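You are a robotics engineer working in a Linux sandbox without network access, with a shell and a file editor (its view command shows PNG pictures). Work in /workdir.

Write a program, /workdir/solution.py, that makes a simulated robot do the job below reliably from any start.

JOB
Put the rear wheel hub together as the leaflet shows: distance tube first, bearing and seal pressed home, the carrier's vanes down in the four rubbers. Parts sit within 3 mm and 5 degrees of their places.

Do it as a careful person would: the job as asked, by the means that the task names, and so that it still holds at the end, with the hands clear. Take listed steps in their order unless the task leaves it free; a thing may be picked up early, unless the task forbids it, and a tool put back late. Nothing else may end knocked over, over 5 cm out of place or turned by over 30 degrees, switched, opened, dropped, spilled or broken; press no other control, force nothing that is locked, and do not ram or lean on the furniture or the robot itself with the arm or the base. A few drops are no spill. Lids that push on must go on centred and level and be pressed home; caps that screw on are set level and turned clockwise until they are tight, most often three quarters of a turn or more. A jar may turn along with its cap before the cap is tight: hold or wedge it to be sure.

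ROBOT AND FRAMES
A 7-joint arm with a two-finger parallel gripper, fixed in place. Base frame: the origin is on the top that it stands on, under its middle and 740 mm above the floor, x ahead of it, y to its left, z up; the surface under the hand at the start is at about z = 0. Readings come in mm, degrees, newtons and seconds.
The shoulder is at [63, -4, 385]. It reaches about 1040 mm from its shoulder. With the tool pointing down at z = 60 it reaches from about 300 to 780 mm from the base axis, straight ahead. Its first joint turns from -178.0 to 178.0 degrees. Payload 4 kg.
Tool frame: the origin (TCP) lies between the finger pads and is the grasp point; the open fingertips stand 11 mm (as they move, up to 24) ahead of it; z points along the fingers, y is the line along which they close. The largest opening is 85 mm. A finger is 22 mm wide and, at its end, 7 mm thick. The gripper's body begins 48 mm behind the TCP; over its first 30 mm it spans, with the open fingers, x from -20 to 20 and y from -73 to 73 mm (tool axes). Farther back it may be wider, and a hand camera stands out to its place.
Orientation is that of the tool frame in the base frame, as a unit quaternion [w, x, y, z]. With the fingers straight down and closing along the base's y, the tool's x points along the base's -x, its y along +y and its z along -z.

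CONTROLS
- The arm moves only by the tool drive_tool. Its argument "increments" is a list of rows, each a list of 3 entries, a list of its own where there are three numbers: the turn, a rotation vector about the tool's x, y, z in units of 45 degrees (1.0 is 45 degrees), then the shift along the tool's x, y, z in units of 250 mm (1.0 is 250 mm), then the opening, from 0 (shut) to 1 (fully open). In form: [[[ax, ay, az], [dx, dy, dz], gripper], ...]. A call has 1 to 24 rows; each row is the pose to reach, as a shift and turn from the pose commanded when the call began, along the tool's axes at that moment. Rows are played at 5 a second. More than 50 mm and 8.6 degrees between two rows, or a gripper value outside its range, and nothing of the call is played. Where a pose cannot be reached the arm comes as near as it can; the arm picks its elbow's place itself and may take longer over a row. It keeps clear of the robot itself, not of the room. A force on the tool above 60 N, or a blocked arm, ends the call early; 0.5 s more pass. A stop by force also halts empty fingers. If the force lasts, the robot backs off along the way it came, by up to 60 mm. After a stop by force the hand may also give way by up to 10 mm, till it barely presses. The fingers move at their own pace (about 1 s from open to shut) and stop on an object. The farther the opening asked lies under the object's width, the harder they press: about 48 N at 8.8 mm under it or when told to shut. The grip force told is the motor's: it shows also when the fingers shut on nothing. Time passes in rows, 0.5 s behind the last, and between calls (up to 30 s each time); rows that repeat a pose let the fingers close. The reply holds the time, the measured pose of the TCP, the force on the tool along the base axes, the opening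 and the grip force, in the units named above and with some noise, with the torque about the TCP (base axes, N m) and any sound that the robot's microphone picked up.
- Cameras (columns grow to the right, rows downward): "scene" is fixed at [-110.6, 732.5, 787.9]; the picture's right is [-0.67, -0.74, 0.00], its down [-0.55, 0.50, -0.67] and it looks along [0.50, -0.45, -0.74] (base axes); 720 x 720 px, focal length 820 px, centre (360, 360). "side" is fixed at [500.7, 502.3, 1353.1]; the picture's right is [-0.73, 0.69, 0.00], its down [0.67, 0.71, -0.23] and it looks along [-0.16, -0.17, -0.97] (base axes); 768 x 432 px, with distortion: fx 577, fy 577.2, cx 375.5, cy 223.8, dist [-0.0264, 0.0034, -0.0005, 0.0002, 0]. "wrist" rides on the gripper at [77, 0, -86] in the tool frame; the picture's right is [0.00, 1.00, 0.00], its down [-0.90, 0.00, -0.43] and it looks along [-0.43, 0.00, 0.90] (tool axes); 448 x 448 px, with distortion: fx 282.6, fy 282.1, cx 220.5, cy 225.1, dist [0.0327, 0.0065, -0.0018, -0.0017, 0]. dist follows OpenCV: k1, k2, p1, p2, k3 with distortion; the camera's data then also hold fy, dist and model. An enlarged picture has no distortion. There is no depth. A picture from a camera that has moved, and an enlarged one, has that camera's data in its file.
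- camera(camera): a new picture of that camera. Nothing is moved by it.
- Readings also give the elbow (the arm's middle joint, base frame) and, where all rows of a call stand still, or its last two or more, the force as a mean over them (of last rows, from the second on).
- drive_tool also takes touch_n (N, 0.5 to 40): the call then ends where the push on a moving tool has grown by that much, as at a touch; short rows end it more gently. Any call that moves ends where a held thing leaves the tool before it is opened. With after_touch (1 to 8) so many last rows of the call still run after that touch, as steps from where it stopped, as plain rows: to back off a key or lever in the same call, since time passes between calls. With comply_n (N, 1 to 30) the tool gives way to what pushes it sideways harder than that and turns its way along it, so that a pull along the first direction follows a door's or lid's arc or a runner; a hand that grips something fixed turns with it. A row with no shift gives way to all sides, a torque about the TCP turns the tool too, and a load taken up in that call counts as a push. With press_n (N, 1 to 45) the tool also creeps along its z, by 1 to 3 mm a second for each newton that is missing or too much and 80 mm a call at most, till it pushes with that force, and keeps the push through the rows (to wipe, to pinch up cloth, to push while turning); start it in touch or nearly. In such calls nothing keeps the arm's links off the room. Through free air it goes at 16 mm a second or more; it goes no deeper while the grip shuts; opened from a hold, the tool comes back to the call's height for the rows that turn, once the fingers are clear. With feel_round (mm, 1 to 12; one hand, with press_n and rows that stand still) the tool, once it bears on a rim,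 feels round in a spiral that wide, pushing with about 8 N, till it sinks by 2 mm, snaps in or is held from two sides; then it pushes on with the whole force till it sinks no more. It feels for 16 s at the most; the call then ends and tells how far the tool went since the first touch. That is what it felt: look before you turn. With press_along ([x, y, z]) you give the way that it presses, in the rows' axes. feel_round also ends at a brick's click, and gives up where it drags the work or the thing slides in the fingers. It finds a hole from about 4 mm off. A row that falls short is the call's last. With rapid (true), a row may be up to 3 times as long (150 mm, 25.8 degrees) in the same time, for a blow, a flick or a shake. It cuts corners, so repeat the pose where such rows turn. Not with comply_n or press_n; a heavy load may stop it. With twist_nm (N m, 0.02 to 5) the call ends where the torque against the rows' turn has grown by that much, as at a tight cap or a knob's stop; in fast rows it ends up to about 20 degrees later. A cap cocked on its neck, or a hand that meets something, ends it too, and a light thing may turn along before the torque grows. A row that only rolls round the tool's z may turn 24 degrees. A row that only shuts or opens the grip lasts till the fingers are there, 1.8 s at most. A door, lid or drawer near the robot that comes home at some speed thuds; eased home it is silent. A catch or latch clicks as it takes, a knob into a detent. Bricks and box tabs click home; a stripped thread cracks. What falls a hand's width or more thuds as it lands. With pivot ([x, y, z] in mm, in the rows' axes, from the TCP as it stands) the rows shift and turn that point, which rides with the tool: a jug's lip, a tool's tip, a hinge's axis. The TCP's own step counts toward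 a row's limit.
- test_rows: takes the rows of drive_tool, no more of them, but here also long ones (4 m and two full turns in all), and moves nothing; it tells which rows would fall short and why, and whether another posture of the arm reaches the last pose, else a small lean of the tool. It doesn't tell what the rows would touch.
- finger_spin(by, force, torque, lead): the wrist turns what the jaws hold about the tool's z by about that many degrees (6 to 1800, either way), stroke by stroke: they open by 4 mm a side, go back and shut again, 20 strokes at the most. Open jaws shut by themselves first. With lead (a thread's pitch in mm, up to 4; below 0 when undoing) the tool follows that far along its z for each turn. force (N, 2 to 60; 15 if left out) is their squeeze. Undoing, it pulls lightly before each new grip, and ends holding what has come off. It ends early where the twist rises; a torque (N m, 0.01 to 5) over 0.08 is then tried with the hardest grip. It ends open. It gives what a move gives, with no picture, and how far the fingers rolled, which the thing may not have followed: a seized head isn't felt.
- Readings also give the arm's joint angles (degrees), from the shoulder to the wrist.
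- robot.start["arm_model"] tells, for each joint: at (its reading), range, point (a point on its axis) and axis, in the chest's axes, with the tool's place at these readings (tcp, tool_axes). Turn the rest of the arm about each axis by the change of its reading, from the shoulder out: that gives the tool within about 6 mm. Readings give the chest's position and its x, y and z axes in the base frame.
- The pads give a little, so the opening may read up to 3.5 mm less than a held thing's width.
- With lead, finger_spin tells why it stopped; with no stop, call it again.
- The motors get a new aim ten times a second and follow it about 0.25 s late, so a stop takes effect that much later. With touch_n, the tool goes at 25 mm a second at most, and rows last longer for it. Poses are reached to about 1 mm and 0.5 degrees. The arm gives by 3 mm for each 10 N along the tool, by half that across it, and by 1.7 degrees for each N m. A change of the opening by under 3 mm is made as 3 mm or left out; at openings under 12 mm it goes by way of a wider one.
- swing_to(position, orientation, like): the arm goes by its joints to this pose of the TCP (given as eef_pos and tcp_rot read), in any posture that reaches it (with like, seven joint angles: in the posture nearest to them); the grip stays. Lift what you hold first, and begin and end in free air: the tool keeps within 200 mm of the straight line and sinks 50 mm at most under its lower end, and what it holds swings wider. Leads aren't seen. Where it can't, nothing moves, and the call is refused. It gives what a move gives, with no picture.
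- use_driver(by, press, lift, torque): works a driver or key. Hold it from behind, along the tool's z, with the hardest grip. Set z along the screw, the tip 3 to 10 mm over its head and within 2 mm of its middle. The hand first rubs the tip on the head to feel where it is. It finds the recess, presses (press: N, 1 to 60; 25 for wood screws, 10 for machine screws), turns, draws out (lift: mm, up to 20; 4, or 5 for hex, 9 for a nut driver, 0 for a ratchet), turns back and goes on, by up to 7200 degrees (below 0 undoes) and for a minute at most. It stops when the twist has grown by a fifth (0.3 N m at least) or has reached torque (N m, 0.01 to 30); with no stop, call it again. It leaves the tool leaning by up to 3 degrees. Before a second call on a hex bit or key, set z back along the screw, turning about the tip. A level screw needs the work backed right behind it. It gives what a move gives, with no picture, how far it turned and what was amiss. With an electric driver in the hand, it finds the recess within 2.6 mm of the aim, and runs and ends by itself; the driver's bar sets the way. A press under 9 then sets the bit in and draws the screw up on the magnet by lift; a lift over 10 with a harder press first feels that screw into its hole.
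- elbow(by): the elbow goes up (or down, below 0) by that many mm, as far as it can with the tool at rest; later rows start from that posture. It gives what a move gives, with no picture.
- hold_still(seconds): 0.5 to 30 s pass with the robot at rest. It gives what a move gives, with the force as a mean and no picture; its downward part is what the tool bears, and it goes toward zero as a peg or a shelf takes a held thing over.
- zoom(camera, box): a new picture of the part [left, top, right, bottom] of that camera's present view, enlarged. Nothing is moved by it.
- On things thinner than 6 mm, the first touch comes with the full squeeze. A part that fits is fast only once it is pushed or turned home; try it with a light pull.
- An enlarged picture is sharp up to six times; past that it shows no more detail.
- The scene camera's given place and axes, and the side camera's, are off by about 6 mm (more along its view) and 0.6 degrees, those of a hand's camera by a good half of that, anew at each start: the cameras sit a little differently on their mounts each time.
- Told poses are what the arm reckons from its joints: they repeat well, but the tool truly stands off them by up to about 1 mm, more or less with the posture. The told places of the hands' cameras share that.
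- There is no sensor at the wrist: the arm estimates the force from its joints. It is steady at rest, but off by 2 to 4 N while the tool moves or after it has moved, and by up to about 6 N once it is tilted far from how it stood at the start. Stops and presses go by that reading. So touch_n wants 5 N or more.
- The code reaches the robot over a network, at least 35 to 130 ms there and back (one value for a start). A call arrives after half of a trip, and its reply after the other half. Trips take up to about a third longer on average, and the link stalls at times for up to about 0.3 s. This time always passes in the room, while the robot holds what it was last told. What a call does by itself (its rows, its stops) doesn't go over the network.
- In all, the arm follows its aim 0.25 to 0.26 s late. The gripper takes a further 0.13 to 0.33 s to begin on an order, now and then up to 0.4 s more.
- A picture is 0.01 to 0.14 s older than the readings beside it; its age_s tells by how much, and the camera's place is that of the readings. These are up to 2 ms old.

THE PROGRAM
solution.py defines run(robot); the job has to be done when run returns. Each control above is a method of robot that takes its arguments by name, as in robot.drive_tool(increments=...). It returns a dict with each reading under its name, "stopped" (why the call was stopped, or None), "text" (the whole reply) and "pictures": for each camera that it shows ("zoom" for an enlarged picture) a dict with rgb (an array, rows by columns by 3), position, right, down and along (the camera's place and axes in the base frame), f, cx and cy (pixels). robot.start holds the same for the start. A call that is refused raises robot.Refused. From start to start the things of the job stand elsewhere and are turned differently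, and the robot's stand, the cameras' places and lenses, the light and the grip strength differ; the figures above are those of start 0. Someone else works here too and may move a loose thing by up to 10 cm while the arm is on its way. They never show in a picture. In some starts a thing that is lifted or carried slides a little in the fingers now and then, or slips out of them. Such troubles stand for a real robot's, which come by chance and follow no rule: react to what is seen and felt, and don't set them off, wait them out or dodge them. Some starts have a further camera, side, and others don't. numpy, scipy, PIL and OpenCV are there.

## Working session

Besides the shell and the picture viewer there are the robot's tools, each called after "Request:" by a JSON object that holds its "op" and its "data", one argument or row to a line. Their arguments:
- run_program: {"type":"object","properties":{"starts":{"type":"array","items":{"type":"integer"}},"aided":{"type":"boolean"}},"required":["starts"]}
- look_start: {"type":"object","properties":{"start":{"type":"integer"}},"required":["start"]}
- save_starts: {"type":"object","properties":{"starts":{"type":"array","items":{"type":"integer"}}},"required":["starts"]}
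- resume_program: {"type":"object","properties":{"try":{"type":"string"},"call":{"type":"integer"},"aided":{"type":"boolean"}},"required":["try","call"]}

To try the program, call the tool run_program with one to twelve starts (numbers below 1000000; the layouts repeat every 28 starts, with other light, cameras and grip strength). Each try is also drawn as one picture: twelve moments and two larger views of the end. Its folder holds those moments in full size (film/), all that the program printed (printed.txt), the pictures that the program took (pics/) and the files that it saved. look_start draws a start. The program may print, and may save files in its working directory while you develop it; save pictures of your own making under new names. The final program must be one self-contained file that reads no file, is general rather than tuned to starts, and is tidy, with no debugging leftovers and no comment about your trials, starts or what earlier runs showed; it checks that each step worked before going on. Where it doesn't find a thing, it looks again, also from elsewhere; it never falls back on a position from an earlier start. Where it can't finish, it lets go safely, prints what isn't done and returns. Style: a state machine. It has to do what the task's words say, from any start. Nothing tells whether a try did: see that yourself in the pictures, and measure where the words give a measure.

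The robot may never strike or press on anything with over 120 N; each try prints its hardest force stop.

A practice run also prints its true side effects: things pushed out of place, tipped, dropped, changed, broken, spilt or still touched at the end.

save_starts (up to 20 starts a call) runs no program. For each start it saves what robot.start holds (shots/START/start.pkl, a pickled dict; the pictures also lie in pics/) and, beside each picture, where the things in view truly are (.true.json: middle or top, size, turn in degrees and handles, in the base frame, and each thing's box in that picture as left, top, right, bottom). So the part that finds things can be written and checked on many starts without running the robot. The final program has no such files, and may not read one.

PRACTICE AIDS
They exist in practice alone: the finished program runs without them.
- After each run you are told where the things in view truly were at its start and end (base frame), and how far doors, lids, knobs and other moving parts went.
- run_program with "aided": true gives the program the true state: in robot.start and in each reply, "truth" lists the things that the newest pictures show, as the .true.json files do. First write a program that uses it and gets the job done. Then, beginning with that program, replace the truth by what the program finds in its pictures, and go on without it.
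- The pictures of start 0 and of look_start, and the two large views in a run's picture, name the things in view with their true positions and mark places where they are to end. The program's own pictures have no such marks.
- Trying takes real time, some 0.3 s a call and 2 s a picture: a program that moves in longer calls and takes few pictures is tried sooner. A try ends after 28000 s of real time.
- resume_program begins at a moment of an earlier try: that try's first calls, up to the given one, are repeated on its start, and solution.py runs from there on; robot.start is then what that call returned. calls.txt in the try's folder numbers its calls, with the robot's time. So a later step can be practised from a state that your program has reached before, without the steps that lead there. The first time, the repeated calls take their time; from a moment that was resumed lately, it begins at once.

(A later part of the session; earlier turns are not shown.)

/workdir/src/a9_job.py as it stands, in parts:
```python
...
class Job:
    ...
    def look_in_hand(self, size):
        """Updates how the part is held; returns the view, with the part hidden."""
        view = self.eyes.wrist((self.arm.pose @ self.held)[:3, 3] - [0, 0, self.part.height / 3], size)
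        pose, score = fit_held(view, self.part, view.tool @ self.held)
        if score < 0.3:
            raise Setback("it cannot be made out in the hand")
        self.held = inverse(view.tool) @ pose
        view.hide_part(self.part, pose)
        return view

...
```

```bash
cd /workdir && grep -h "fit_held" runs/019_*/log.txt | awk '{$1="";print}' | sed 's/fit_held//; s/\[[^]]*\] y/ y/' | cut -c1-110 | grep -v "rubber" | head -50; grep -h "grasp Grasp" runs/019_*/log.txt | grep -v "pitch=0.*solid [1-9][0-9]" | cut -c17-170; grep -h "press (" runs/019_*/log.txt | awk '{print $3,$5,$8}' | tr '\n' ';'
```

```text
  distance tube  y-0.1 l0.1 moved [0.1 0.6 0.1] s0.61 err [-0.8 -0.2 -0.1] yaw 48.0 tilt 0 f012
  distance tube  y53.6 l0.2 moved [ 0.3 -0.3 -0. ] s0.52 err [-1.2 -1.2 -0. ] yaw 102.0 tilt 0 f013
  bearing  y0.0 l0.0 moved [-0.1 0.4 -0. ] s0.63 err [-0.5 0.3 0.1] yaw 5.0 tilt 0 f020
  bearing  y23.7 l0.3 moved [-0. -0. -0.] s0.58 err [-0.6 -0.5 0.1] yaw 29.0 tilt 0 f021
  sprocket carrier  y5.8 l0.1 moved [-0.1 0.5 -0. ] s0.57 err [-0.2 -0.4 -0. ] yaw 6.0 tilt 0 f067
  sprocket carrier  y-6.8 l0.3 moved [0. 0. 0.] s0.59 err [ 0.1 -0.2 -0.4] yaw -7.0 tilt 0 f069
  dust seal  y0.0 l0.1 moved [-0. -0.3 0. ] s0.64 err [-0.6 -0.8 -0.3] yaw -133.0 tilt 0 f075
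  dust seal  y-21.6 l0.1 moved [ 0.1 0. -0. ] s0.69 err [-0.6 -0.5 -0.3] yaw -154.0 tilt 0 f076
  dust seal  y-21.6 l0.1 moved [ 0. 0. -0.] s0.70 err [-0.6 -0.1 -0.5] yaw -154.0 tilt 0 f078
  collar  y0.0 l0.1 moved [-0.5 0.6 0. ] s0.76 err [ 0.3 -0.7 -0.3] yaw -51.0 tilt 0 f085
  collar  y23.4 l0.5 moved [0.1 0.1 0. ] s0.76 err [-0.1 0.4 0.1] yaw -28.0 tilt 1 f086
  distance tube  y0.0 l0.1 moved [ 0.2 -0.1 0. ] s0.77 err [ 0.5 -0.2 0.6] yaw -81.0 tilt 0 f013
  distance tube  y25.0 l0.2 moved [ 0. -0.1 0. ] s0.67 err [-0.2 -0.5 -0.5] yaw -56.0 tilt 0 f014
  bearing  y0.0 l0.1 moved [-0.2 -0.3 -0. ] s0.65 err [ 0.3 0.9 -0.1] yaw -54.0 tilt 0 f021
  bearing  y-5.2 l0.2 moved [0. 0. 0.] s0.56 err [-0.6 -0.1 0.3] yaw -59.0 tilt 0 f022
  sprocket carrier  y23.3 l0.1 moved [-0. -0.1 0. ] s0.58 err [-0.3 -0.7 0.1] yaw -67.0 tilt 0 f072
  sprocket carrier  y-5.2 l0.4 moved [-0.1 -0. 0. ] s0.54 err [-0.1 -0.3 -0.3] yaw -95.0 tilt 0 f074
  dust seal  y-0.0 l0.1 moved [-0.4 0.4 -0. ] s0.65 err [-0.4 0.1 -0.7] yaw 17.0 tilt 1 f080
  dust seal  y39.6 l0.1 moved [ 0. -0.1 0. ] s0.62 err [-0.5 0.3 -0.5] yaw 57.0 tilt 1 f081
  collar  y0.0 l0.2 moved [0.2 0.5 0. ] s0.79 err [-0.6 -0.2 0.1] yaw 89.0 tilt 0 f088
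  collar  y-5.2 l0.1 moved [ 0.1 -0. -0. ] s0.80 err [-0.3 0.2 0.1] yaw 83.0 tilt 0 f089
  distance tube  y-0.1 l0.2 moved [ 0.3 0.2 -0. ] s0.81 err [-0.4 -0.3 0.4] yaw 126.0 tilt 0 f013
  distance tube  y15.0 l0.1 moved [ 0. -0.1 -0. ] s0.74 err [-0.3 -0.5 0.6] yaw 141.0 tilt 0 f014
  bearing  y-0.0 l0.1 moved [-0.4 0.2 0. ] s0.68 err [-0.5 0.3 -0.5] yaw 108.0 tilt 0 f021
  bearing  y15.1 l0.1 moved [-0. 0. 0.] s0.65 err [-0.9 -0.4 0.2] yaw 123.0 tilt 0 f022
  bearing  y15.1 l0.1 moved [-0. -0. 0.] s0.65 err [-0.7 -0.4 0. ] yaw 123.0 tilt 0 f024
  sprocket carrier  y9.7 l0.1 moved [-0. 0.4 -0. ] s0.64 err [-0.2 0. 0.1] yaw -170.0 tilt 0 f059
  sprocket carrier  y-14.6 l0.2 moved [ 0. -0. -0.] s0.62 err [-0.4 -0.4 -0. ] yaw 166.0 tilt 0 f061
  collar  y-0.1 l0.1 moved [0.7 0.2 0. ] s0.83 err [-0.3 0.6 -0.2] yaw 54.0 tilt 0 f074
  collar  y30.4 l0.1 moved [ 0. -0.1 -0. ] s0.80 err [-0.7 0. 0.1] yaw 84.0 tilt 0 f075
  distance tube  y0.1 l0.4 moved [ 0.1 0. -0. ] s0.59 err [0.1 0.6 0.2] yaw 41.0 tilt 0 f013
  distance tube  y-21.8 l0.0 moved [-0.1 0.1 -0. ] s0.66 err [-0. 0.7 -0. ] yaw 19.0 tilt 0 f014
  bearing  y0.1 l0.1 moved [-0. 0.3 0. ] s0.65 err [0.4 0.4 0.3] yaw -95.0 tilt 0 f021
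  bearing  y-36.9 l0.4 moved [0. 0. 0.] s0.55 err [ 0.3 -0.1 0.4] yaw -132.0 tilt 1 f022
  bearing  y-36.9 l0.2 moved [-0. 0. 0.] s0.58 err [0.7 0.2 0.5] yaw -132.0 tilt 1 f024
  bearing  y-36.9 l0.2 moved [-0.1 -0.1 -0. ] s0.51 err [1. 0.1 0.2] yaw -132.0 tilt 1 f025
  sprocket carrier  y-9.3 l0.1 moved [ 0.1 0.2 -0. ] s0.52 err [0.6 0.9 0.1] yaw -9.0 tilt 0 f060
  sprocket carrier  y8.0 l0.4 moved [ 0.1 0. -0. ] s0.53 err [0.2 0.1 0. ] yaw 8.0 tilt 0 f062
  dust seal  y0.1 l0.1 moved [ 0.1 0.1 -0. ] s0.76 err [0.3 0.3 0.4] yaw 142.0 tilt 0 f071
  dust seal  y-21.6 l0.1 moved [ 0.1 0. -0. ] s0.79 err [ 0.6 -0.2 -0.4] yaw 120.0 tilt 0 f072
  collar  y-0.0 l0.4 moved [ 0.6 -0.1 -0. ] s0.78 err [0.4 0.3 0.1] yaw 167.0 tilt 0 f079
  collar  y-67.1 l0.4 moved [0.1 0.2 0. ] s0.77 err [1.1 0.1 0.4] yaw 100.0 tilt 0 f080
Grasp(yaw=np.float64(345.0), pitch=42, aside=0, opening=33, shut=0, width=20) gaps 17 11 solid 1
Grasp(yaw=np.float64(0.44451411760454107), pitch=5, aside=2.0, opening=37, shut=0, width=25.3) gaps 50 70 solid 79
Grasp(yaw=np.float64(-13.395562013500367), pitch=10, aside=-2.0, opening=37, shut=0, width=25.3) gaps 20 3 solid 22
Grasp(yaw=np.float64(173.2001768554206), pitch=-28, aside=2.0, opening=37, shut=0, width=25.3) gaps 29 -18 solid 33
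Grasp(yaw=np.float64(24.11702220560217), pitch=28, aside=2.0, opening=37, shut=0, width=25.3) gaps 58 21 solid 51
Grasp(yaw=np.float64(-64.20094574980288), pitch=10, aside=2.0, opening=37, shut=0, width=25.3) gaps 99 48 solid 57
Grasp(yaw=np.float64(-53.70384059325451), pitch=5, aside=2.0, opening=37, shut=0, width=25.3) gaps 74 78 solid 111
Grasp(yaw=np.float64(44.79497911291682), pitch=10, aside=-2.0, opening=37, shut=0, width=25.3) gaps 67 56 solid 7
Grasp(yaw=np.float64(15.0), pitch=-16, aside=0, opening=46, shut=21, width=21) gaps 99 57 solid 182
Grasp(yaw=np.float64(50.67762666678978), pitch=10, aside=0, opening=61, shut=0, width=48) gaps 99 36 solid 19
Grasp(yaw=np.float64(90.0), pitch=16, aside=0, opening=46, shut=21, width=21) gaps 65 25 solid 8
(10,) 93.7 ;(30,) 105.8 snap;(28,) 108.7 ;(28,) 108.7 ;(28,) 108.7 ;(28,) 108.6 ;(25,) 142.4 ;(30,) 148.6 ;(45,) 147.6 snap;(15,) 158.5 ;(10,) 93.5 ;(30,) 105.9 snap;(28,) 108.8 ;(28,) 108.8 ;(28,) 108.8 ;(28,) 108.7 ;(25,) 143.0 ;(30,) 147.9 snap;(15,) 158.7 ;(10,) 93.2 ;(30,) 105.6 snap;(28,) 108.7 ;(28,) 108.6 ;(28,) 108.6 ;(28,) 108.6 ;(25,) 142.8 ;(30,) 143.3 ;(45,) 143.0 ;(54,) 133.4 ;(15,) 158.5 ;(10,) 93.3 ;(30,) 105.8 snap;(28,) 108.7 ;(28,) 108.9 ;(28,) 109.0 ;(28,) 108.9 ;(25,) 143.1 ;(30,) 147.8 snap;(15,) 158.6 ;
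```

```bash
cd /workdir; ls; wc -l src/*; cat src/a1_base.py src/a2_arm.py
```

```text
__pycache__
build.sh
e1.py
e2.py
e3.py
e4.py
e5.py
e6.py
e7.py
e8.py
lib0.py
meas.py
mont.py
pics
runs
shots
solution.py
src
start0
t
   97 src/a1_base.py
  234 src/a2_arm.py
  123 src/a3_parts.py
  111 src/a4_view.py
  142 src/a5_fit.py
  121 src/a6_find.py
  139 src/a7_plan.py
  212 src/a8_bench.py
  277 src/a9_job.py
   99 src/z_dev.py
 1555 total
"""Puts the rear wheel hub together: tube, bearing, rubbers, carrier, seal, collar.

Lengths are in mm, angles in degrees, forces in N. A pose is a 4 x 4 matrix in
the base frame. A part's own frame lies in the middle of its top face, z up.
"""
import itertools
from dataclasses import dataclass, replace

import cv2
import numpy as np
from scipy.spatial.transform import Rotation


class Setback(Exception):
    """A step did not go as planned; the state machine recovers from it."""


# ---------------------------------------------------------------- poses

def pose_of(position, rotation=np.eye(3)):
    pose = np.eye(4)
    pose[:3, :3], pose[:3, 3] = rotation, position
    return pose


def rotation_of(vector):
    return Rotation.from_rotvec(vector, degrees=True).as_matrix()


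def vector_of(rotation):
    return Rotation.from_matrix(rotation).as_rotvec(degrees=True)


def twist(six):
    """The pose of a shift (first three numbers) and a rotation vector."""
    return pose_of(six[:3], rotation_of(six[3:]))


def upright(position, yaw=0.0):
    return pose_of(position, rotation_of([0, 0, yaw]))


def inverse(pose):
    return pose_of(-pose[:3, :3].T @ pose[:3, 3], pose[:3, :3].T)


def apply(pose, points):
    return np.asarray(points, float) @ pose[:3, :3].T + pose[:3, 3]


def shifted(pose, shift):
    return pose_of(pose[:3, 3] + shift, pose[:3, :3])


def raised(pose, by):
    return shifted(pose, [0, 0, by])


def wrap(angle):
    return (angle + 180) % 360 - 180


def heading(vector):
    return np.degrees(np.arctan2(vector[1], vector[0]))


def unit(angle):
    return np.array([np.cos(np.radians(angle)), np.sin(np.radians(angle)), 0 * angle]).T


def apart(pose, other):
    """The level distance between two poses."""
    return np.linalg.norm(pose[:2, 3] - other[:2, 3])


def lean_of(pose):
    """How far the pose's z axis is off the vertical."""
    return np.degrees(np.arccos(min(abs(pose[2, 2]), 1.0)))


def pointing_down(yaw, pitch=0.0):
    """The tool's rotation with the camera out at heading yaw; pitch lowers the camera."""
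    return rotation_of([0, 0, yaw]) @ np.diag([1.0, -1.0, -1.0]) @ rotation_of([0, -pitch, 0])


def tilt_and_yaw(pose):
    """Splits a tool's rotation into a tilt about a level axis and a yaw."""
    axis = np.cross([0, 0, -1.0], pose[:3, 2])
    size = np.linalg.norm(axis)
    tilt = axis / max(size, 1e-12) * np.degrees(np.arctan2(size, -pose[2, 2]))
    return tilt, heading(rotation_of(-tilt) @ pose[:3, 0])


def box_corners(*sides):
    return np.array(list(itertools.product(*sides)), float)


# ---------------------------------------------------------------- arm and hand

SHOULDER = np.array([60.0, 0.0, 384.8])
UPPER_ARM, FOREARM, WRIST_TO_TCP = 420.8, 314.3, 309.5
WRIST_REACH = (272.0, 722.0)
WRIST_OFF_AXIS = 260.0  # any nearer, and the elbow leans back over the base
LEFTMOST = 98.0         # beyond this azimuth the arm meets the pole on its base plate
GIVE = 0.45             # mm that the arm gives for each N along the tool
WIDEST = 85.0
FINGER_HALF_WIDTH, FINGER_THICKNESS = 11.0, 7.0
SAFE_HEIGHT = 300.0     # with the TCP this high, the fingers clear the leaflet
CARRY_HEIGHT = 205.0    # with the TCP this high, the hand's body and camera clear it


def fingertip(opening):
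    """How far the fingertips stand ahead of the TCP."""
    return 23.6 - 12.6 * (max(opening - 10, 0) / 75) ** 2


def finger_boxes(opening):
    """The fingers and their links, as x, y and z ranges in the tool frame."""
    tip, inner = fingertip(opening), opening / 2
    layers = [(FINGER_HALF_WIDTH, FINGER_THICKNESS, (tip - 10, tip)),
              (FINGER_HALF_WIDTH, 14, (tip - 37, tip - 10)), (16, 30, (-50, tip - 37))]
    return [((-half, half), (side * inner, side * (inner + thick)), span)
            for side in (-1, 1) for half, thick, span in layers]


def hand_points(opening):
    """Points that fill the hand, its camera and the wrist."""
    span = max(62, opening / 2 + 30)
    boxes = finger_boxes(opening) + [
        ((-20, 20), (-span, span), (-80, -48)), ((-38, 38), (-42, 42), (-310, -80)),
        ((62, 105), (-24, 24), (-125, -75)), ((-62, -38), (-24, 24), (-150, -90)),
        ((38, 80), (-47, 47), (-175, -145))]
    return np.concatenate([
        box_corners(*(np.linspace(a, b, int(abs(b - a) / 19) + 2) for a, b in box))
        for box in boxes])


def wrist_of(pose):
    return pose[:3, 3] - WRIST_TO_TCP * pose[:3, 2] - SHOULDER


def posture(pose):
    """The joint angles for a tool pose with the elbow up, or None if out of reach."""
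    wrist = wrist_of(pose)
    reach = np.linalg.norm(wrist)
    azimuth = heading(wrist)
    if (not WRIST_REACH[0] <= reach <= WRIST_REACH[1] or np.hypot(*wrist[:2]) < WRIST_OFF_AXIS
            or not -LEFTMOST - 30 < azimuth < LEFTMOST):
        return None
    shoulder = np.degrees(np.arccos(wrist[2] / reach) - np.arccos(
        (reach ** 2 + UPPER_ARM ** 2 - FOREARM ** 2) / (2 * reach * UPPER_ARM)))
    elbow = np.degrees(np.arccos(
        (reach ** 2 - UPPER_ARM ** 2 - FOREARM ** 2) / (2 * UPPER_ARM * FOREARM)))
    forearm = rotation_of([0, 0, azimuth]) @ rotation_of([0, shoulder + elbow, 0])
    hand = forearm.T @ pose[:3, :3]
    swivel = (heading(hand[:, 2]) + 90) % 180 - 90
    hand = rotation_of([0, 0, -swivel]) @ hand
    bend = np.degrees(np.arctan2(hand[0, 2], hand[2, 2]))
    roll = np.degrees(np.arctan2(hand[1, 0], -hand[1, 1]))
    return np.array([azimuth, shoulder, 0, elbow, -swivel, bend, roll])


class Arm:
    """Straight, guarded moves in the base frame."""

    def __init__(self, robot):
        self.robot = robot
        self.heard = ""
        self.load = None        # the width of what the fingers should be holding
        self.read(robot.start)
        self.aim = self.pose
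        self.opening = min(self.width, WIDEST)

    def read(self, reply):
        w, x, y, z = reply["tcp_rot"]
        self.pose = pose_of(reply["eef_pos"], Rotation.from_quat([x, y, z, w]).as_matrix())
        self.joints = np.array(reply["joint angles"])
        self.elbow = np.array(reply["elbow"])
        self.width, self.squeeze = reply["grip_width"], reply["grip_force"]
        self.push = reply["ft_force"][2]
        self.stopped = reply.get("stopped") or ""
        self.heard += reply.get("text", "").partition("heard:")[2]

    @property
    def flipped(self):
        """Whether the wrist has turned over, which shifts the last joint by half a turn."""
        return abs(self.joints[4]) > 90

    @property
    def holding(self):
        return self.load is not None and abs(self.width - self.load) < 4 and self.squeeze > 1.5

    def check_hold(self):
        if self.load is not None and not self.holding:
            raise Setback("it is not in the fingers")

    def roll_for(self, pose):
        """The last joint's angle at a pose, or None if the arm cannot take the pose."""
        joints = posture(pose)
        if joints is None or abs(joints[5]) > 110:
            return None
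        return wrap(joints[6] + 180 * self.flipped)

    def strain(self, *poses):
        """How awkward the worst of these poses is: 0 is easy, infinite is impossible."""
        rolls = [self.roll_for(pose) for pose in poses]
        if None in rolls:
            return np.inf
        roll = np.max(np.abs(rolls))
        near = min(np.hypot(*wrist_of(pose)[:2]) for pose in poses)
        return (roll / 110) ** 2 + (max(roll - 140, 0) / 8) ** 2 + (max(325 - near, 0) / 35) ** 2

    def drive(self, path, **options):
        """Plays poses as rows; tells whether all of them were played."""
        for first in range(0, len(path), 24):
            chunk = path[first:first + 24]
            steps = [inverse(self.aim) @ pose for pose in chunk]
            rows = [[(vector_of(step[:3, :3]) / 45).tolist(), (step[:3, 3] / 250).tolist(),
                     self.opening / WIDEST] for step in steps]
            self.read(self.robot.drive_tool(increments=rows, **options))
            self.aim = chunk[-1]
            miss = inverse(self.aim) @ self.pose
            off = np.linalg.norm(miss[:3, 3]) > 4 or np.linalg.norm(vector_of(miss[:3, :3])) > 3
            if self.stopped or (off and not options):
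                self.aim = self.pose
                return False
        return True

    def path_to(self, goal, step):
        """A straight path, turning the way that keeps the last joint within its range."""
        (tilt, yaw), (end_tilt, end_yaw) = tilt_and_yaw(self.aim), tilt_and_yaw(goal)
        turn = wrap(end_yaw - yaw)
        roll, end_roll = self.roll_for(self.aim), self.roll_for(goal)
        if abs(turn) > 10 and end_roll is not None:
            roll = self.joints[6] + (0 if roll is None else wrap(roll - self.joints[6]))
            likely = end_roll - roll + wrap(heading(wrist_of(goal)) - heading(wrist_of(self.aim)))
            turn = likely + wrap(turn - likely)
        shift = goal[:3, 3] - self.aim[:3, 3]
        count = int(max(np.linalg.norm(shift) / step,
                        (abs(turn) + np.linalg.norm(end_tilt - tilt)) / 8)) + 1
        path = [pose_of(self.aim[:3, 3] + part * shift,
                        rotation_of(tilt + part * (end_tilt - tilt))
                        @ pointing_down(yaw + part * turn))
                for part in np.linspace(0, 1, count + 1)[1:]]
        nearest = min(320, *(np.hypot(*wrist_of(pose)[:2]) for pose in (self.aim, goal)))
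        return [self.within_reach(pose, nearest) for pose in path[:-1]] + [goal, goal]

    @staticmethod
    def within_reach(pose, nearest=WRIST_OFF_AXIS):
        """Moves a waypoint level, so that the wrist is neither too near nor too far."""
        wrist = wrist_of(pose)
        level = np.linalg.norm(wrist[:2])
        near, far = (np.sqrt(max(reach ** 2 - wrist[2] ** 2, nearest ** 2))
                     for reach in WRIST_REACH)
        return shifted(pose, unit(heading(wrist)) * (np.clip(level, near, far) - level))

    def move(self, goal, step=35):
        """Goes to a pose through free air."""
        for _ in range(4):
            arrived = self.drive(self.path_to(goal, step))
            self.check_hold()
            if arrived:
                return
            if self.stopped and "left the tool" not in self.stopped:
                raise Setback(f"a move was {self.stopped}")
        raise Setback("the arm fell short of a pose")

    def rise(self, height):
        if self.pose[2, 3] < height - 2:
            self.move(self.within_reach(raised(self.aim, height - self.aim[2, 3])), step=20)

    def travel(self, goal, height=SAFE_HEIGHT):
        """Goes up to a height, across and down to a pose."""
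        self.rise(height)
        if goal[2, 3] < height - 2:
            self.move(self.within_reach(raised(goal, height - goal[2, 3])))
            self.elbow_up()
        self.move(goal)
        self.elbow_up()

    def settle(self, goal):
        """Goes to a nearby pose and trims out what the joints leave over."""
        self.move(goal, step=15)
        for _ in range(3):
            shift = goal[:3, 3] - self.pose[:3, 3]
            turn = vector_of(goal[:3, :3] @ self.pose[:3, :3].T)
            if np.linalg.norm(shift[:2]) < 0.45 and np.abs(turn).max() < 0.4:
                break
            self.drive([pose_of(self.aim[:3, 3] + 0.6 * shift,
                                rotation_of(0.6 * turn) @ self.aim[:3, :3])] * 2)

    def lower(self, height, touch=8, step=4):
        """Lowers the TCP to a height or to a touch; returns what is left of the way."""
        goal = raised(self.aim, height - self.pose[2, 3])
        self.drive(self.path_to(goal, step), touch_n=touch)
        self.check_hold()
        return self.pose[2, 3] - height

    def lift(self, by, step=15):
        self.move(raised(self.aim, by + self.pose[2, 3] - self.aim[2, 3]), step)

    def grip(self, opening):
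        self.opening = float(np.clip(opening, 0, WIDEST))
        for _ in range(2):
            if self.drive([self.aim] * 3):
                break

    def press(self, force):
        """Pushes straight down with a force; returns the height that the TCP comes to."""
        down = self.aim[:3, :3].T @ [0, 0, -1.0]
        steady = min(force, 45)
        self.drive([self.aim] * 10, press_n=steady, press_along=down.tolist())
        self.aim = raised(self.pose, -GIVE * steady)
        if force > steady:
            self.drive([raised(self.aim, -GIVE * (force - steady))] * 4)
            self.aim = raised(self.pose, -GIVE * force)
        return self.pose[2, 3]

    def elbow_up(self):
        """Brings the elbow back over the arm if it has wandered to a side."""
        if abs((self.elbow - SHOULDER) @ unit(heading(wrist_of(self.pose)) + 90)) > 45:
            self.read(self.robot.elbow(by=300))

    def turn_wrist_back(self, pose):
        """Swings by the joints into the plain posture at a pose high in free air."""
        x, y, z, w = Rotation.from_matrix(pose[:3, :3]).as_quat()
        self.read(self.robot.swing_to(position=pose[:3, 3].tolist(), orientation=[w, x, y, z],
                                      like=posture(pose).tolist()))
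        self.aim = self.pose
```

```bash
cd /workdir; cat src/a3_parts.py src/a4_view.py
```

```text
# ---------------------------------------------------------------- the parts

@dataclass(frozen=True)
class Part:
    name: str
    height: float
    radius: float
    colour: str
    rings: tuple = ()       # its round edges, as (radius, z)
    face: tuple = (0, 0)    # the radii between which the colour shows from above
    home: float = 0.0       # the height of its top in the finished hub
    entry: float = 0.0      # the height of the rim that its foot goes through
    width: float = 0.0      # the gripper's opening on it
    depth: float = 0.0      # how far below its top the fingertips take it
    most_pitch: float = 0.0  # the tool's steepest pitch with which it can be put in
    push: float = 8.0       # the force up to which it is lowered in the fingers
    press_opening: float = 0.0
    press_forces: tuple = (10,)
    snaps: bool = False


HUB = Part("hub", 78, 73, "grey", face=(57, 66), home=78,
           rings=((19.7, 0), (28.97, 0), (57.35, 0), (61.7, 0),
                  (18.7, -1), (29.95, -1), (56.35, -1), (62.55, -1)))
TUBE = Part("distance tube", 55, 10, "grey", face=(6.6, 9.2),
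            rings=((6.4, 0), (9.25, 0), (10.1, -0.9)),
            home=69.5, entry=78, width=20, depth=9, most_pitch=50)
BEARING = Part("bearing", 12, 18.5, "grey", face=(15.7, 18),
               rings=((6.45, 0), (8.85, 0), (15.6, 0), (17.9, 0)),
               home=82, entry=78, width=36.7, depth=7, most_pitch=10,
               press_opening=24, press_forces=(30, 45, 54), snaps=True)
RUBBER = Part("rubber", 28, 38, "black",
              home=86, entry=78, width=25.3, depth=11, most_pitch=10,
              push=24, press_forces=(28, 42))
CARRIER = Part("sprocket carrier", 54, 73, "grey", face=(19, 64),
               rings=((18.65, 0), (23.55, 0), (17.6, -1), (34.9, -20)),
               home=120, entry=86, width=48, depth=13, most_pitch=16,
               push=14, press_opening=34, press_forces=(25, 42))
SEAL = Part("dust seal", 9, 17.5, "red", face=(13, 17.2),
            rings=((13.7, 0), (14.9, 0), (15.8, 0), (17.5, -1), (12.45, -1)),
            home=124.3, entry=120, width=9.9, depth=5.5, most_pitch=0,
            press_opening=22, press_forces=(30, 45, 54), snaps=True)
COLLAR = Part("collar", 25, 12.4, "gold", face=(6.8, 11.8),
              rings=((6.45, 0), (11.5, 0), (12.3, -0.9)),
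              home=135.3, entry=124.3, width=24.8, depth=9, most_pitch=50,
              push=12, press_forces=(15, 30))
CAPPED_HUB = replace(CARRIER, name="hub with its carrier", height=CARRIER.home)
LEAFLET_ORDER = (TUBE, BEARING, RUBBER, RUBBER, RUBBER, RUBBER, CARRIER, SEAL, COLLAR)

POCKET_RADIUS = 40.2        # from the hub's axis to a seated rubber's origin
RUBBER_WAIST = 2.0          # from a rubber's origin out to the middle of the grip
RUBBER_SQUASH = 0.955       # its width in the grip, as a share of its free width
LOBE_SIDE = [(-8.7, 4.9), (15.4, 4.9), (13.3, 16.2), (8.5, 27.1), (1.4, 37), (-15.4, 20.3)]
LOBE_END = [(-7.8, 6), (14.1, 5.6), (12.1, 15.9), (7.65, 26.4), (1.6, 35), (-13.5, 19.8)]
LOBE = np.array([(x, y, z) for polygon, z in (
    (LOBE_END, -28), (LOBE_SIDE, -25.8), (LOBE_SIDE, -2.2), (LOBE_END, 0)) for x, y in polygon])
RUBBER_BODIES = (LOBE, LOBE * [1, -1, 1], box_corners((-6.3, 11.9), (-6, 6), (-28, -24.7)))

# An outline is an array of points on a part's edges, each with a second point just beside it.


def ring_outline(radius, z, middle=(0, 0)):
    angles = np.linspace(0, 360, int(30 + 1.2 * radius), endpoint=False)
    return radius * np.stack([unit(angles), unit(angles + 1)], axis=1) + [*middle, z]


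def line_outline(start, end):
    parts = np.linspace(0.12, 0.88, int(np.linalg.norm(np.subtract(end, start)) / 1.6) + 2)
    return start + (parts[:, None, None] + [[0], [0.01]]) * np.subtract(end, start)


def fourfold(outline, first=0.0):
    return np.concatenate([apply(upright([0, 0, 0], first + 90 * k), outline) for k in range(4)])


RIBS = fourfold(np.concatenate([line_outline([31, y, z], [56, y, z]) for y, z in (
    (1.6, 0), (-1.6, 0), (2.5, -0.9), (-2.5, -0.9))]), 45)
HEXAGON = [46, 0, -16.6] + 6.25 * unit(np.arange(30.0, 391, 60))
NUTS = fourfold(np.concatenate([ring_outline(3.95, -15.6, (46, 0)),
                                *map(line_outline, HEXAGON, HEXAGON[1:])]))


def hulls_of(view, bodies, pose):
    return [cv2.convexHull(view.project(apply(pose, body)).astype(np.float32)) for body in bodies]


def outline_of(part, view, pose):
    """The edges to look for: a round part's rings, or a rubber's silhouette."""
    if part.rings:
        return np.concatenate([ring_outline(*ring) for ring in part.rings])
    hulls, kept = hulls_of(view, RUBBER_BODIES, pose), []
    for index, lobe in enumerate(RUBBER_BODIES[:2]):
        pixels = view.project(apply(pose, lobe)).astype(np.float32)
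        corners = lobe[cv2.convexHull(pixels, returnPoints=False).ravel()]
        edge = np.concatenate([line_outline(a, b) for a, b in zip(corners, np.roll(corners, 1, 0))])
        kept += [pair for pair, pixel in zip(edge, view.project(apply(pose, edge[:, 0])))
                 if all(cv2.pointPolygonTest(hulls[other], pixel.tolist(), True) < -1
                        for other in (1 - index, 2))]
    return np.array(kept)


def flank_of(part, view, pose):
    """The two sides of a plain cylinder and the near arc of its foot."""
    towards = heading(apply(inverse(pose), view.eye[:3, 3]))
    foot = ring_outline(part.radius - 0.3, 0.4 - part.height)
    sides = [line_outline(rim - [0, 0, 1], rim - [0, 0, part.height])
             for rim in part.radius * unit(towards + np.array([-84.0, 84.0]))]
    return np.concatenate([foot[foot[:, 0] @ unit(towards) > 0.2 * part.radius], *sides])


def bodies_of(part):
    """Convex point sets that make up a part."""
    if part is RUBBER:
        return RUBBER_BODIES
    layers = [(part.radius, 0, -part.height)]
    if part is HUB:
        layers = [(63, 8, -29), (part.radius, -27, -part.height)]
    elif part.rings == CARRIER.rings:
        layers = [(25, 0, -20), (part.radius, -20, -part.height)]
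    circle = unit(np.arange(0, 360, 15))
    return [np.concatenate([radius * circle + [0, 0, z] for z in ends]) for radius, *ends in layers]


# ---------------------------------------------------------------- pictures

def blurred(image, sigma):
    return cv2.GaussianBlur(image, (0, 0), sigma)


def sample(image, pixels, blend=cv2.INTER_LINEAR):
    """The image's values at an array of pixel positions with two leading axes."""
    pixels = np.clip(pixels, -99, 9999).astype(np.float32)
    return cv2.remap(image, pixels[..., 0], pixels[..., 1], blend)


def slopes(logs, sigma):
    """Steps in brightness and in warmth, along the columns and along the rows."""
    smooth = blurred(np.dstack([logs.mean(axis=2), logs[..., 2] - logs[..., 0]]), sigma)
    return [2.5 * sigma * np.gradient(smooth, axis=axis) for axis in (1, 0)]


def edge_field(logs, sigma):
    """Per pixel the doubled direction of its edge, of length 0 (none) to 1 (clear)."""
    across, down = slopes(logs, sigma)
    xx, yy, xy = ((a * b).sum(axis=2) for a, b in ((across, across), (down, down), (across, down)))
    return np.dstack([xx - yy, 2 * xy]) / (xx + yy + 0.13 ** 2)[..., None]


class View:
    """A picture without distortion, and where it was taken from."""

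    def __init__(self, picture, eye, tool=None):
        self.rgb, self.eye, self.tool = picture["rgb"], eye, tool
        self.focal = picture["f"]
        self.centre = np.array([picture["cx"], picture["cy"]]) - 0.5
        self.logs = np.log(self.rgb.astype(np.float32) + 6)
        self.clear = np.zeros(self.rgb.shape[:2], np.float32)
        self.clear[3:-3, 3:-3] = 1

    def pixels_of(self, local):
        return self.centre + self.focal * local[..., :2] / np.maximum(local[..., 2:], 1)

    def project(self, points):
        return self.pixels_of(apply(inverse(self.eye), points))

    def point_at(self, pixel, height):
        ray = self.eye[:3, :3] @ np.append((pixel - self.centre) / self.focal, 1)
        return self.eye[:3, 3] + ray * (height - self.eye[2, 3]) / ray[2]

    def scale_at(self, point):
        """Pixels per mm at a point."""
        return self.focal / max(apply(inverse(self.eye), point)[2], 1)

    def hide(self, points):
        """Marks what a convex body covers as not to be looked at."""
        pixels = np.clip(self.project(points), -2e4, 2e4).astype(np.int32)
        cv2.fillConvexPoly(self.clear, cv2.convexHull(pixels), 0)

    def hide_part(self, part, pose):
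        for body in bodies_of(part):
            self.hide(apply(pose, body))

    def sees(self, points):
        return sample(self.clear, self.project(points).reshape(1, -1, 2))[0] > 0.9


class Eyes:
    """Takes views with the scene camera and with the wrist camera."""

    def __init__(self, robot, arm):
        self.robot, self.arm = robot, arm
        self.whole = {name: robot.camera(camera=name)["pictures"][name]
                      for name in ("scene", "wrist")}
        self.told_mount = inverse(arm.pose) @ self.told_eye(self.whole["wrist"])
        self.mount = self.told_mount
        self.scene_shift = np.zeros(3)

    @staticmethod
    def told_eye(picture):
        axes = np.array([picture[key] for key in ("right", "down", "along")], float)
        return pose_of(picture["position"], Rotation.from_matrix(axes.T).as_matrix())

    def zoom(self, camera, eye, point, size):
        """A picture of so many mm round a point. With no size, the point is given in
        shares of the whole picture, and the picture covers a good quarter of that."""
        whole = View(self.whole[camera], eye)
        limit = np.array(whole.rgb.shape[1::-1])
        half, middle = limit.min() / 2 - 0.01, limit / 2
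        if size is not None:
            half = np.clip(whole.scale_at(point) * size / 2, half / 6, half)
            middle = whole.project(point)
        elif point is not None:
            half, middle = 0.58 * half, limit * point
        middle = np.clip(middle, half, limit - half)
        box = [*(middle - half).tolist(), *(middle + half).tolist()]
        return self.robot.zoom(camera=camera, box=box)["pictures"]["zoom"]

    def scene(self, point=None, size=None):
        picture = self.zoom("scene", self.told_eye(self.whole["scene"]), point, size)
        view = View(picture, shifted(self.told_eye(picture), self.scene_shift))
        view.hide(apply(self.arm.pose, hand_points(self.arm.width)))
        return view

    def wrist(self, point=None, size=None):
        picture = self.zoom("wrist", self.arm.pose @ self.mount, point, size)
        # The camera's axes are told with more digits than the tool's quaternion.
        tool = pose_of(self.arm.pose[:3, 3],
                       (self.told_eye(picture) @ inverse(self.told_mount))[:3, :3])
        view = View(picture, tool @ self.mount, tool)
        for box in finger_boxes(self.arm.width):
            view.hide(apply(tool, box_corners(*box)))
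        return view
```

```bash
cd /workdir; cat src/a5_fit.py src/a6_find.py
```

```text
# ---------------------------------------------------------------- fitting outlines to pictures

def nudged(pose, axes, six):
    """The pose after a shift and a turn about its origin, both given in some axes."""
    return pose_of(pose[:3, 3] + axes @ six[:3], rotation_of(axes @ six[3:]) @ pose[:3, :3])


def search(view, outline, pose, spans, step, axes=np.eye(3)):
    """Tries a grid of nudges (spans: three shifts, three turns); gives the best pose and its score.

    The score is the share of the outline that lies along clear edges of the picture.
    """
    lever = np.linalg.norm(outline[:, 0], axis=1).mean()
    steps = [step] * 3 + [np.degrees(step / lever)] * 3
    grid = box_corners(*(np.arange(-round(span / size), round(span / size) + 1) * size
                         for span, size in zip(spans, steps)))
    field = edge_field(view.logs, max(0.6 * step * view.scale_at(pose[:3, 3]), 0.8))
    field *= view.clear[..., None]
    to_eye = inverse(view.eye)
    rotations = to_eye[:3, :3] @ rotation_of(grid[:, 3:] @ axes.T) @ pose[:3, :3]
    origins = apply(to_eye, pose[:3, 3] + grid[:, :3] @ axes.T)
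    local = outline.reshape(-1, 3).astype(np.float32) @ rotations.transpose(0, 2, 1).astype(
        np.float32) + origins[:, None].astype(np.float32)
    pixels = view.pixels_of(local)
    across, down = np.moveaxis(pixels[:, 1::2] - pixels[:, ::2], -1, 0)
    found = sample(field, pixels[:, ::2])
    agreement = (found[..., 0] * (down ** 2 - across ** 2) - found[..., 1] * 2 * across * down) / (
        across ** 2 + down ** 2 + 1e-12)
    best = agreement.sum(axis=1).argmax()
    pose = nudged(pose, axes, grid[best])
    seen = max(view.sees(apply(pose, outline[:, 0])).sum(), 0.3 * len(outline))
    return pose, agreement[best].sum() / seen


def match(view, outline, pose):
    """Finds the picture's edges right beside an outline: points, pixels and normals per mm."""
    scale = view.scale_at(pose[:3, 3])
    pixels, beside = np.moveaxis(view.project(apply(pose, outline)), 1, 0)
    normals = (beside - pixels) @ [[0, 1], [-1, 0]]
    normals /= np.linalg.norm(normals, axis=1, keepdims=True) + 1e-9
    offsets = np.linspace(-1, 1, 25) * max(0.5 * scale, 1.3)
    probes = pixels[:, None] + normals[:, None] * offsets[:, None]
    across, down = (sample(slope, probes, cv2.INTER_CUBIC)
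                    for slope in slopes(view.logs, max(0.13 * scale, 0.7)))
    strength = np.linalg.norm(across * normals[:, None, :1] + down * normals[:, None, 1:], axis=2)
    peak = strength.argmax(axis=1)
    good = ((peak > 0) & (peak < len(offsets) - 1) & (strength.max(axis=1) > 0.07)
            & (sample(view.clear, probes).min(axis=1) > 0.9))
    return outline[good, 0], (pixels + normals * offsets[peak, None])[good], normals[good] / scale


def solve(views, matches, to_eyes, spreads):
    """Robust least squares for the numbers that lay matched points on their edges.

    to_eyes(numbers) gives the part's pose in each camera; spreads tell how far each
    number is expected to be from zero (0: it is fixed).
    """
    def misses(numbers):
        return np.concatenate([
            ((view.pixels_of(apply(to_eye, points)) - pixels) * normals).sum(axis=1)
            for view, (points, pixels, normals), to_eye in zip(views, matches, to_eyes(numbers))])

    spreads = np.array(spreads, float)
    basis = np.diag(spreads)[spreads > 0]
    values = np.zeros(len(basis))
    for noise in (3, 1, 0.4, 0.2, 0.12, 0.12):
        miss = misses(values @ basis)
        slope = np.stack([misses(values @ basis + 1e-3 * row) - miss for row in basis], 1) / 1e-3
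        trust = 25 * len(views) / max(len(miss), 25) / (0.12 ** 2 * (1 + (miss / noise) ** 2))
        values -= np.linalg.solve(slope.T @ (trust[:, None] * slope) + np.eye(len(basis)),
                                  slope.T @ (trust * miss) + values)
    return values @ basis


def refine(view, outline, pose, spreads, axes=np.eye(3)):
    """Polishes a pose that is already within half a millimetre; gives it and its score."""
    to_eye, start = inverse(view.eye), pose
    for _ in range(2):
        six = solve([view], [match(view, outline, pose)],
                    lambda six: [to_eye @ nudged(start, axes, six)], spreads)
        pose = nudged(start, axes, six)
    return search(view, outline, pose, [0] * 6, 0.25)


def fit_standing(view, part, pose, slack):
    """The pose and score of a part that stands level within slack mm of a guess."""
    turns = part is RUBBER
    step = max(slack / 7, 0.3)
    pose, _ = search(view, outline_of(part, view, pose), pose,
                     [slack, slack, 0, 0, 0, turns * min(3 * slack, 18)], step)
    while step > 0.3:
        slack, step = 1.6 * step, max(step / 3, 0.3)
        pose, _ = search(view, outline_of(part, view, pose), pose,
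                         [slack, slack, 0, 0, 0, turns * 2.5 * slack], step)
    return refine(view, outline_of(part, view, pose), pose, [2, 2, 0, 0, 0, turns * 3])


def fit_turn(view, marks, pose):
    """The turn about its axis of a part with marks at every quarter turn, and its score."""
    pose, _ = search(view, marks, pose, [0, 0, 0, 0, 0, 46], 0.9)
    return search(view, marks, pose, [0, 0, 0, 0, 0, 1.5], 0.15)


def fit_held(view, part, pose):
    """The pose and score of a held part, which may have slid or swivelled between the pads."""
    def outline_at(pose):
        outline = outline_of(part, view, pose)
        if part is RUBBER:
            return outline * [RUBBER_SQUASH, 1, 1]
        return np.concatenate([outline, NUTS if part is CARRIER else flank_of(part, view, pose)])

    axes, turn = view.tool[:3, :3], 2 * (part in (RUBBER, CARRIER))
    steady, _ = search(view, outline_at(pose), pose, [0.8, 0.8, 0, 0, 0, turn], 0.4, axes)
    steady, steady_score = refine(view, outline_at(steady), steady, [2, 2, 0, 0, 0, turn], axes)
    slid, _ = search(view, outline_at(pose), pose, [9, 0, 9, 0, 25, 0], 1.1, axes)
    slid, _ = search(view, outline_at(slid), slid, [2, 0.8, 2.8, 0, 4, 0], 0.4, axes)
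    slid, slid_score = refine(view, outline_at(slid), slid, [2, 2, 2, 0.5, 3, turn], axes)
    return (slid, slid_score) if slid_score > steady_score + 0.12 else (steady, steady_score)


def fit_hub_freely(view, hub):
    """The hub's pose and score in a view whose camera is not yet calibrated."""
    outline, axes = outline_of(HUB, view, hub), view.eye[:3, :3]
    hub, _ = search(view, outline[:len(outline) // 2:2], hub, [10, 10, 12, 0, 0, 0], 1.5, axes)
    hub, _ = search(view, outline, hub, [1.5, 1.5, 4, 0, 0, 0], 0.4, axes)
    return refine(view, outline, hub, [2, 2, 4, 0.3, 0.3, 0], axes)


def calibrate(views, hubs, told_mount):
    """The wrist camera's true mount, from the hub's pose as fitted in each view."""
    outline = outline_of(HUB, None, None)
    matches = [match(view, outline, hub) for view, hub in zip(views, hubs)]
    middle = np.median([hub[:3, 3] for hub in hubs], axis=0) * [1, 1, 0] + [0, 0, HUB.height]

    def to_eyes(numbers):
        return [inverse(view.tool @ told_mount @ twist(numbers[:6]))
                @ pose_of(middle + numbers[6:], hub[:3, :3]) for view, hub in zip(views, hubs)]

    numbers = solve(views, matches, to_eyes, [5, 5, 8, 0.5, 0.5, 0.4, 10, 10, 0.02])
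    return told_mount @ twist(numbers[:6]), middle + numbers[6:]


# ---------------------------------------------------------------- finding things on the bench

def level_grid(middle, half, grain, height):
    """Points of a level rectangle; columns go along x and rows along y."""
    x, y = np.meshgrid(*(at + np.arange(-side, side + grain / 2, grain)
                         for at, side in zip(middle, np.broadcast_to(half, 2))))
    return np.dstack([x, y, np.full_like(x, height)])


def tints(logs):
    """Green over red and blue over green, as logarithms."""
    return np.diff(blurred(logs, 0.9), axis=2)


def wood_tint(view):
    """The bench's tint in this camera, from the middle of a view of the working area."""
    points = level_grid(view.point_at(np.array(view.clear.shape) / 2, 0), 200, 4, 0)
    found = sample(tints(view.logs), view.project(points)).reshape(-1, 2)[view.sees(points)]
    warmth = found.sum(axis=1)
    return np.median(found[np.abs(warmth - np.percentile(warmth, 35)) < 0.1], axis=0)


def colours(view, wood):
    """Masks of the parts' colours and of the bare bench."""
    green, blue = np.moveaxis(tints(view.logs) - wood, -1, 0)
    light = blurred(view.logs.mean(axis=2), 0.9)
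    masks = {"grey": green + blue > 0.33,
             "red": (green < -0.2) & (blue - green > 0.27),
             "gold": (blue < -0.33) & (green > -0.3)}
    plain = ~(masks["grey"] | masks["red"] | masks["gold"])
    dark = np.percentile(light[plain] if plain.any() else light, 75) - light
    masks["black"] = (dark > 0.3) & (dark + 1.5 * (green + blue) > 0.8)
    masks["wood"] = plain & ~masks["black"]
    return {name: (mask * view.clear).astype(np.float32) for name, mask in masks.items()}


def spot_round(view, masks, part, middle, half):
    """Likely places of a round part, as (score, pose), by its rings and its colour."""
    grain = 2.0 if part.radius > 30 else 0.8
    points = level_grid(middle, half, 20, part.height).reshape(-1, 3)
    points = points[view.sees(points)]
    if len(points) < 4:
        return []
    middle = (points.max(axis=0) + points.min(axis=0)) / 2
    points = level_grid(middle, np.ptp(points[:, :2], axis=0) / 2 + 30, grain, part.height)
    pixels = view.project(points)
    soft = max(0.45 * grain * view.scale_at(middle), 0.4)
    field = edge_field(sample(blurred(view.logs, soft), pixels), 0.8)
    field *= sample(view.clear, pixels)[..., None]
    offsets = level_grid([0, 0], grain * round((part.radius + 18) / grain), grain, 0)
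    radius, angle = np.linalg.norm(offsets, axis=2), np.arctan2(offsets[..., 1], offsets[..., 0])

    def mean_over(image, weights, turn=1.0):
        return cv2.filter2D(image, -1, (turn * weights / weights.sum()).astype(np.float32),
                            borderType=cv2.BORDER_CONSTANT)

    def share(colour, inner, outer):
        return mean_over(sample(masks[colour], pixels), (radius >= inner) & (radius <= outer))

    rings = sum(np.exp(-((radius - ring) / (0.7 * grain)) ** 2) / ring
                for ring, z in part.rings if z == 0)
    score = (mean_over(field[..., 0], rings, np.cos(2 * angle))
             + mean_over(field[..., 1], rings, np.sin(2 * angle))).clip(0)
    score *= share(part.colour, *part.face)
    score *= (share("wood", part.radius + 6, part.radius + 18) / 0.45).clip(0.3, 1)
    peaks = (score == cv2.dilate(score, np.ones((15, 15)))) & (score > 0.15)
    return [(score[at], upright(points[at])) for at in zip(*np.nonzero(peaks))]


def silhouette_of(view, part, pose):
    mask = np.zeros(view.clear.shape, np.uint8)
    for hull in hulls_of(view, bodies_of(part), pose):
        cv2.fillConvexPoly(mask, np.round(hull * 16).astype(np.int32), 1, shift=4)
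    return mask


def spot_rubbers(view, masks):
    """Likely places of rubbers, as (score, pose), from black blobs of the right shape."""
    size = 2 * int(1.2 * view.scale_at(view.point_at(np.array(view.clear.shape) / 2, 0))) + 1
    black = cv2.morphologyEx(masks["black"].astype(np.uint8), cv2.MORPH_OPEN, np.ones((size, size)))
    black = cv2.morphologyEx(black, cv2.MORPH_CLOSE, np.ones((2 * size + 1,) * 2))
    count, labels, stats, centres = cv2.connectedComponentsWithStats(black)
    found = []
    for label in range(1, count):
        middle = view.point_at(centres[label], RUBBER.height / 2)
        if not 900 < stats[label, cv2.CC_STAT_AREA] / view.scale_at(middle) ** 2 < 3600:
            continue
        blob, trials = labels == label, []
        for yaw in range(0, 360, 12):
            pose = upright([*middle[:2], RUBBER.height], yaw)
            rows, columns = np.nonzero(silhouette_of(view, RUBBER, pose))
            if len(rows):
                drawn = view.point_at(np.array([columns.mean(), rows.mean()]), RUBBER.height / 2)
                pose = shifted(pose, middle - drawn)
                drawn = silhouette_of(view, RUBBER, pose) > 0
                trials.append(((drawn & blob).sum() / (drawn | blob).sum(), pose))
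        overlap, pose = max(trials, key=lambda trial: trial[0], default=(0, None))
        if overlap > 0.62:
            found.append((2.5 * (overlap - 0.6), pose))
    return found


def spot(view, wood, parts, middle, half):
    """Likely places of these parts round a point, as (score, part, pose).

    What a clear find covers is ruled out for the parts after it.
    """
    masks, found = colours(view, wood), []
    free = view.clear.copy()
    for part in parts:
        places = (spot_rubbers(view, masks) if part is RUBBER
                  else spot_round(view, masks, part, middle, half))
        for score, pose in sorted(places, key=lambda place: -place[0]):
            if (np.abs(pose[:2, 3] - middle[:2]).max() < half
                    and sample(free, view.project(pose[None, None, :3, 3]))[0, 0] > 0.5):
                found.append((score, part, pose))
                if score > 0.4:
                    free[silhouette_of(view, part, pose) > 0] = 0
    return found
```

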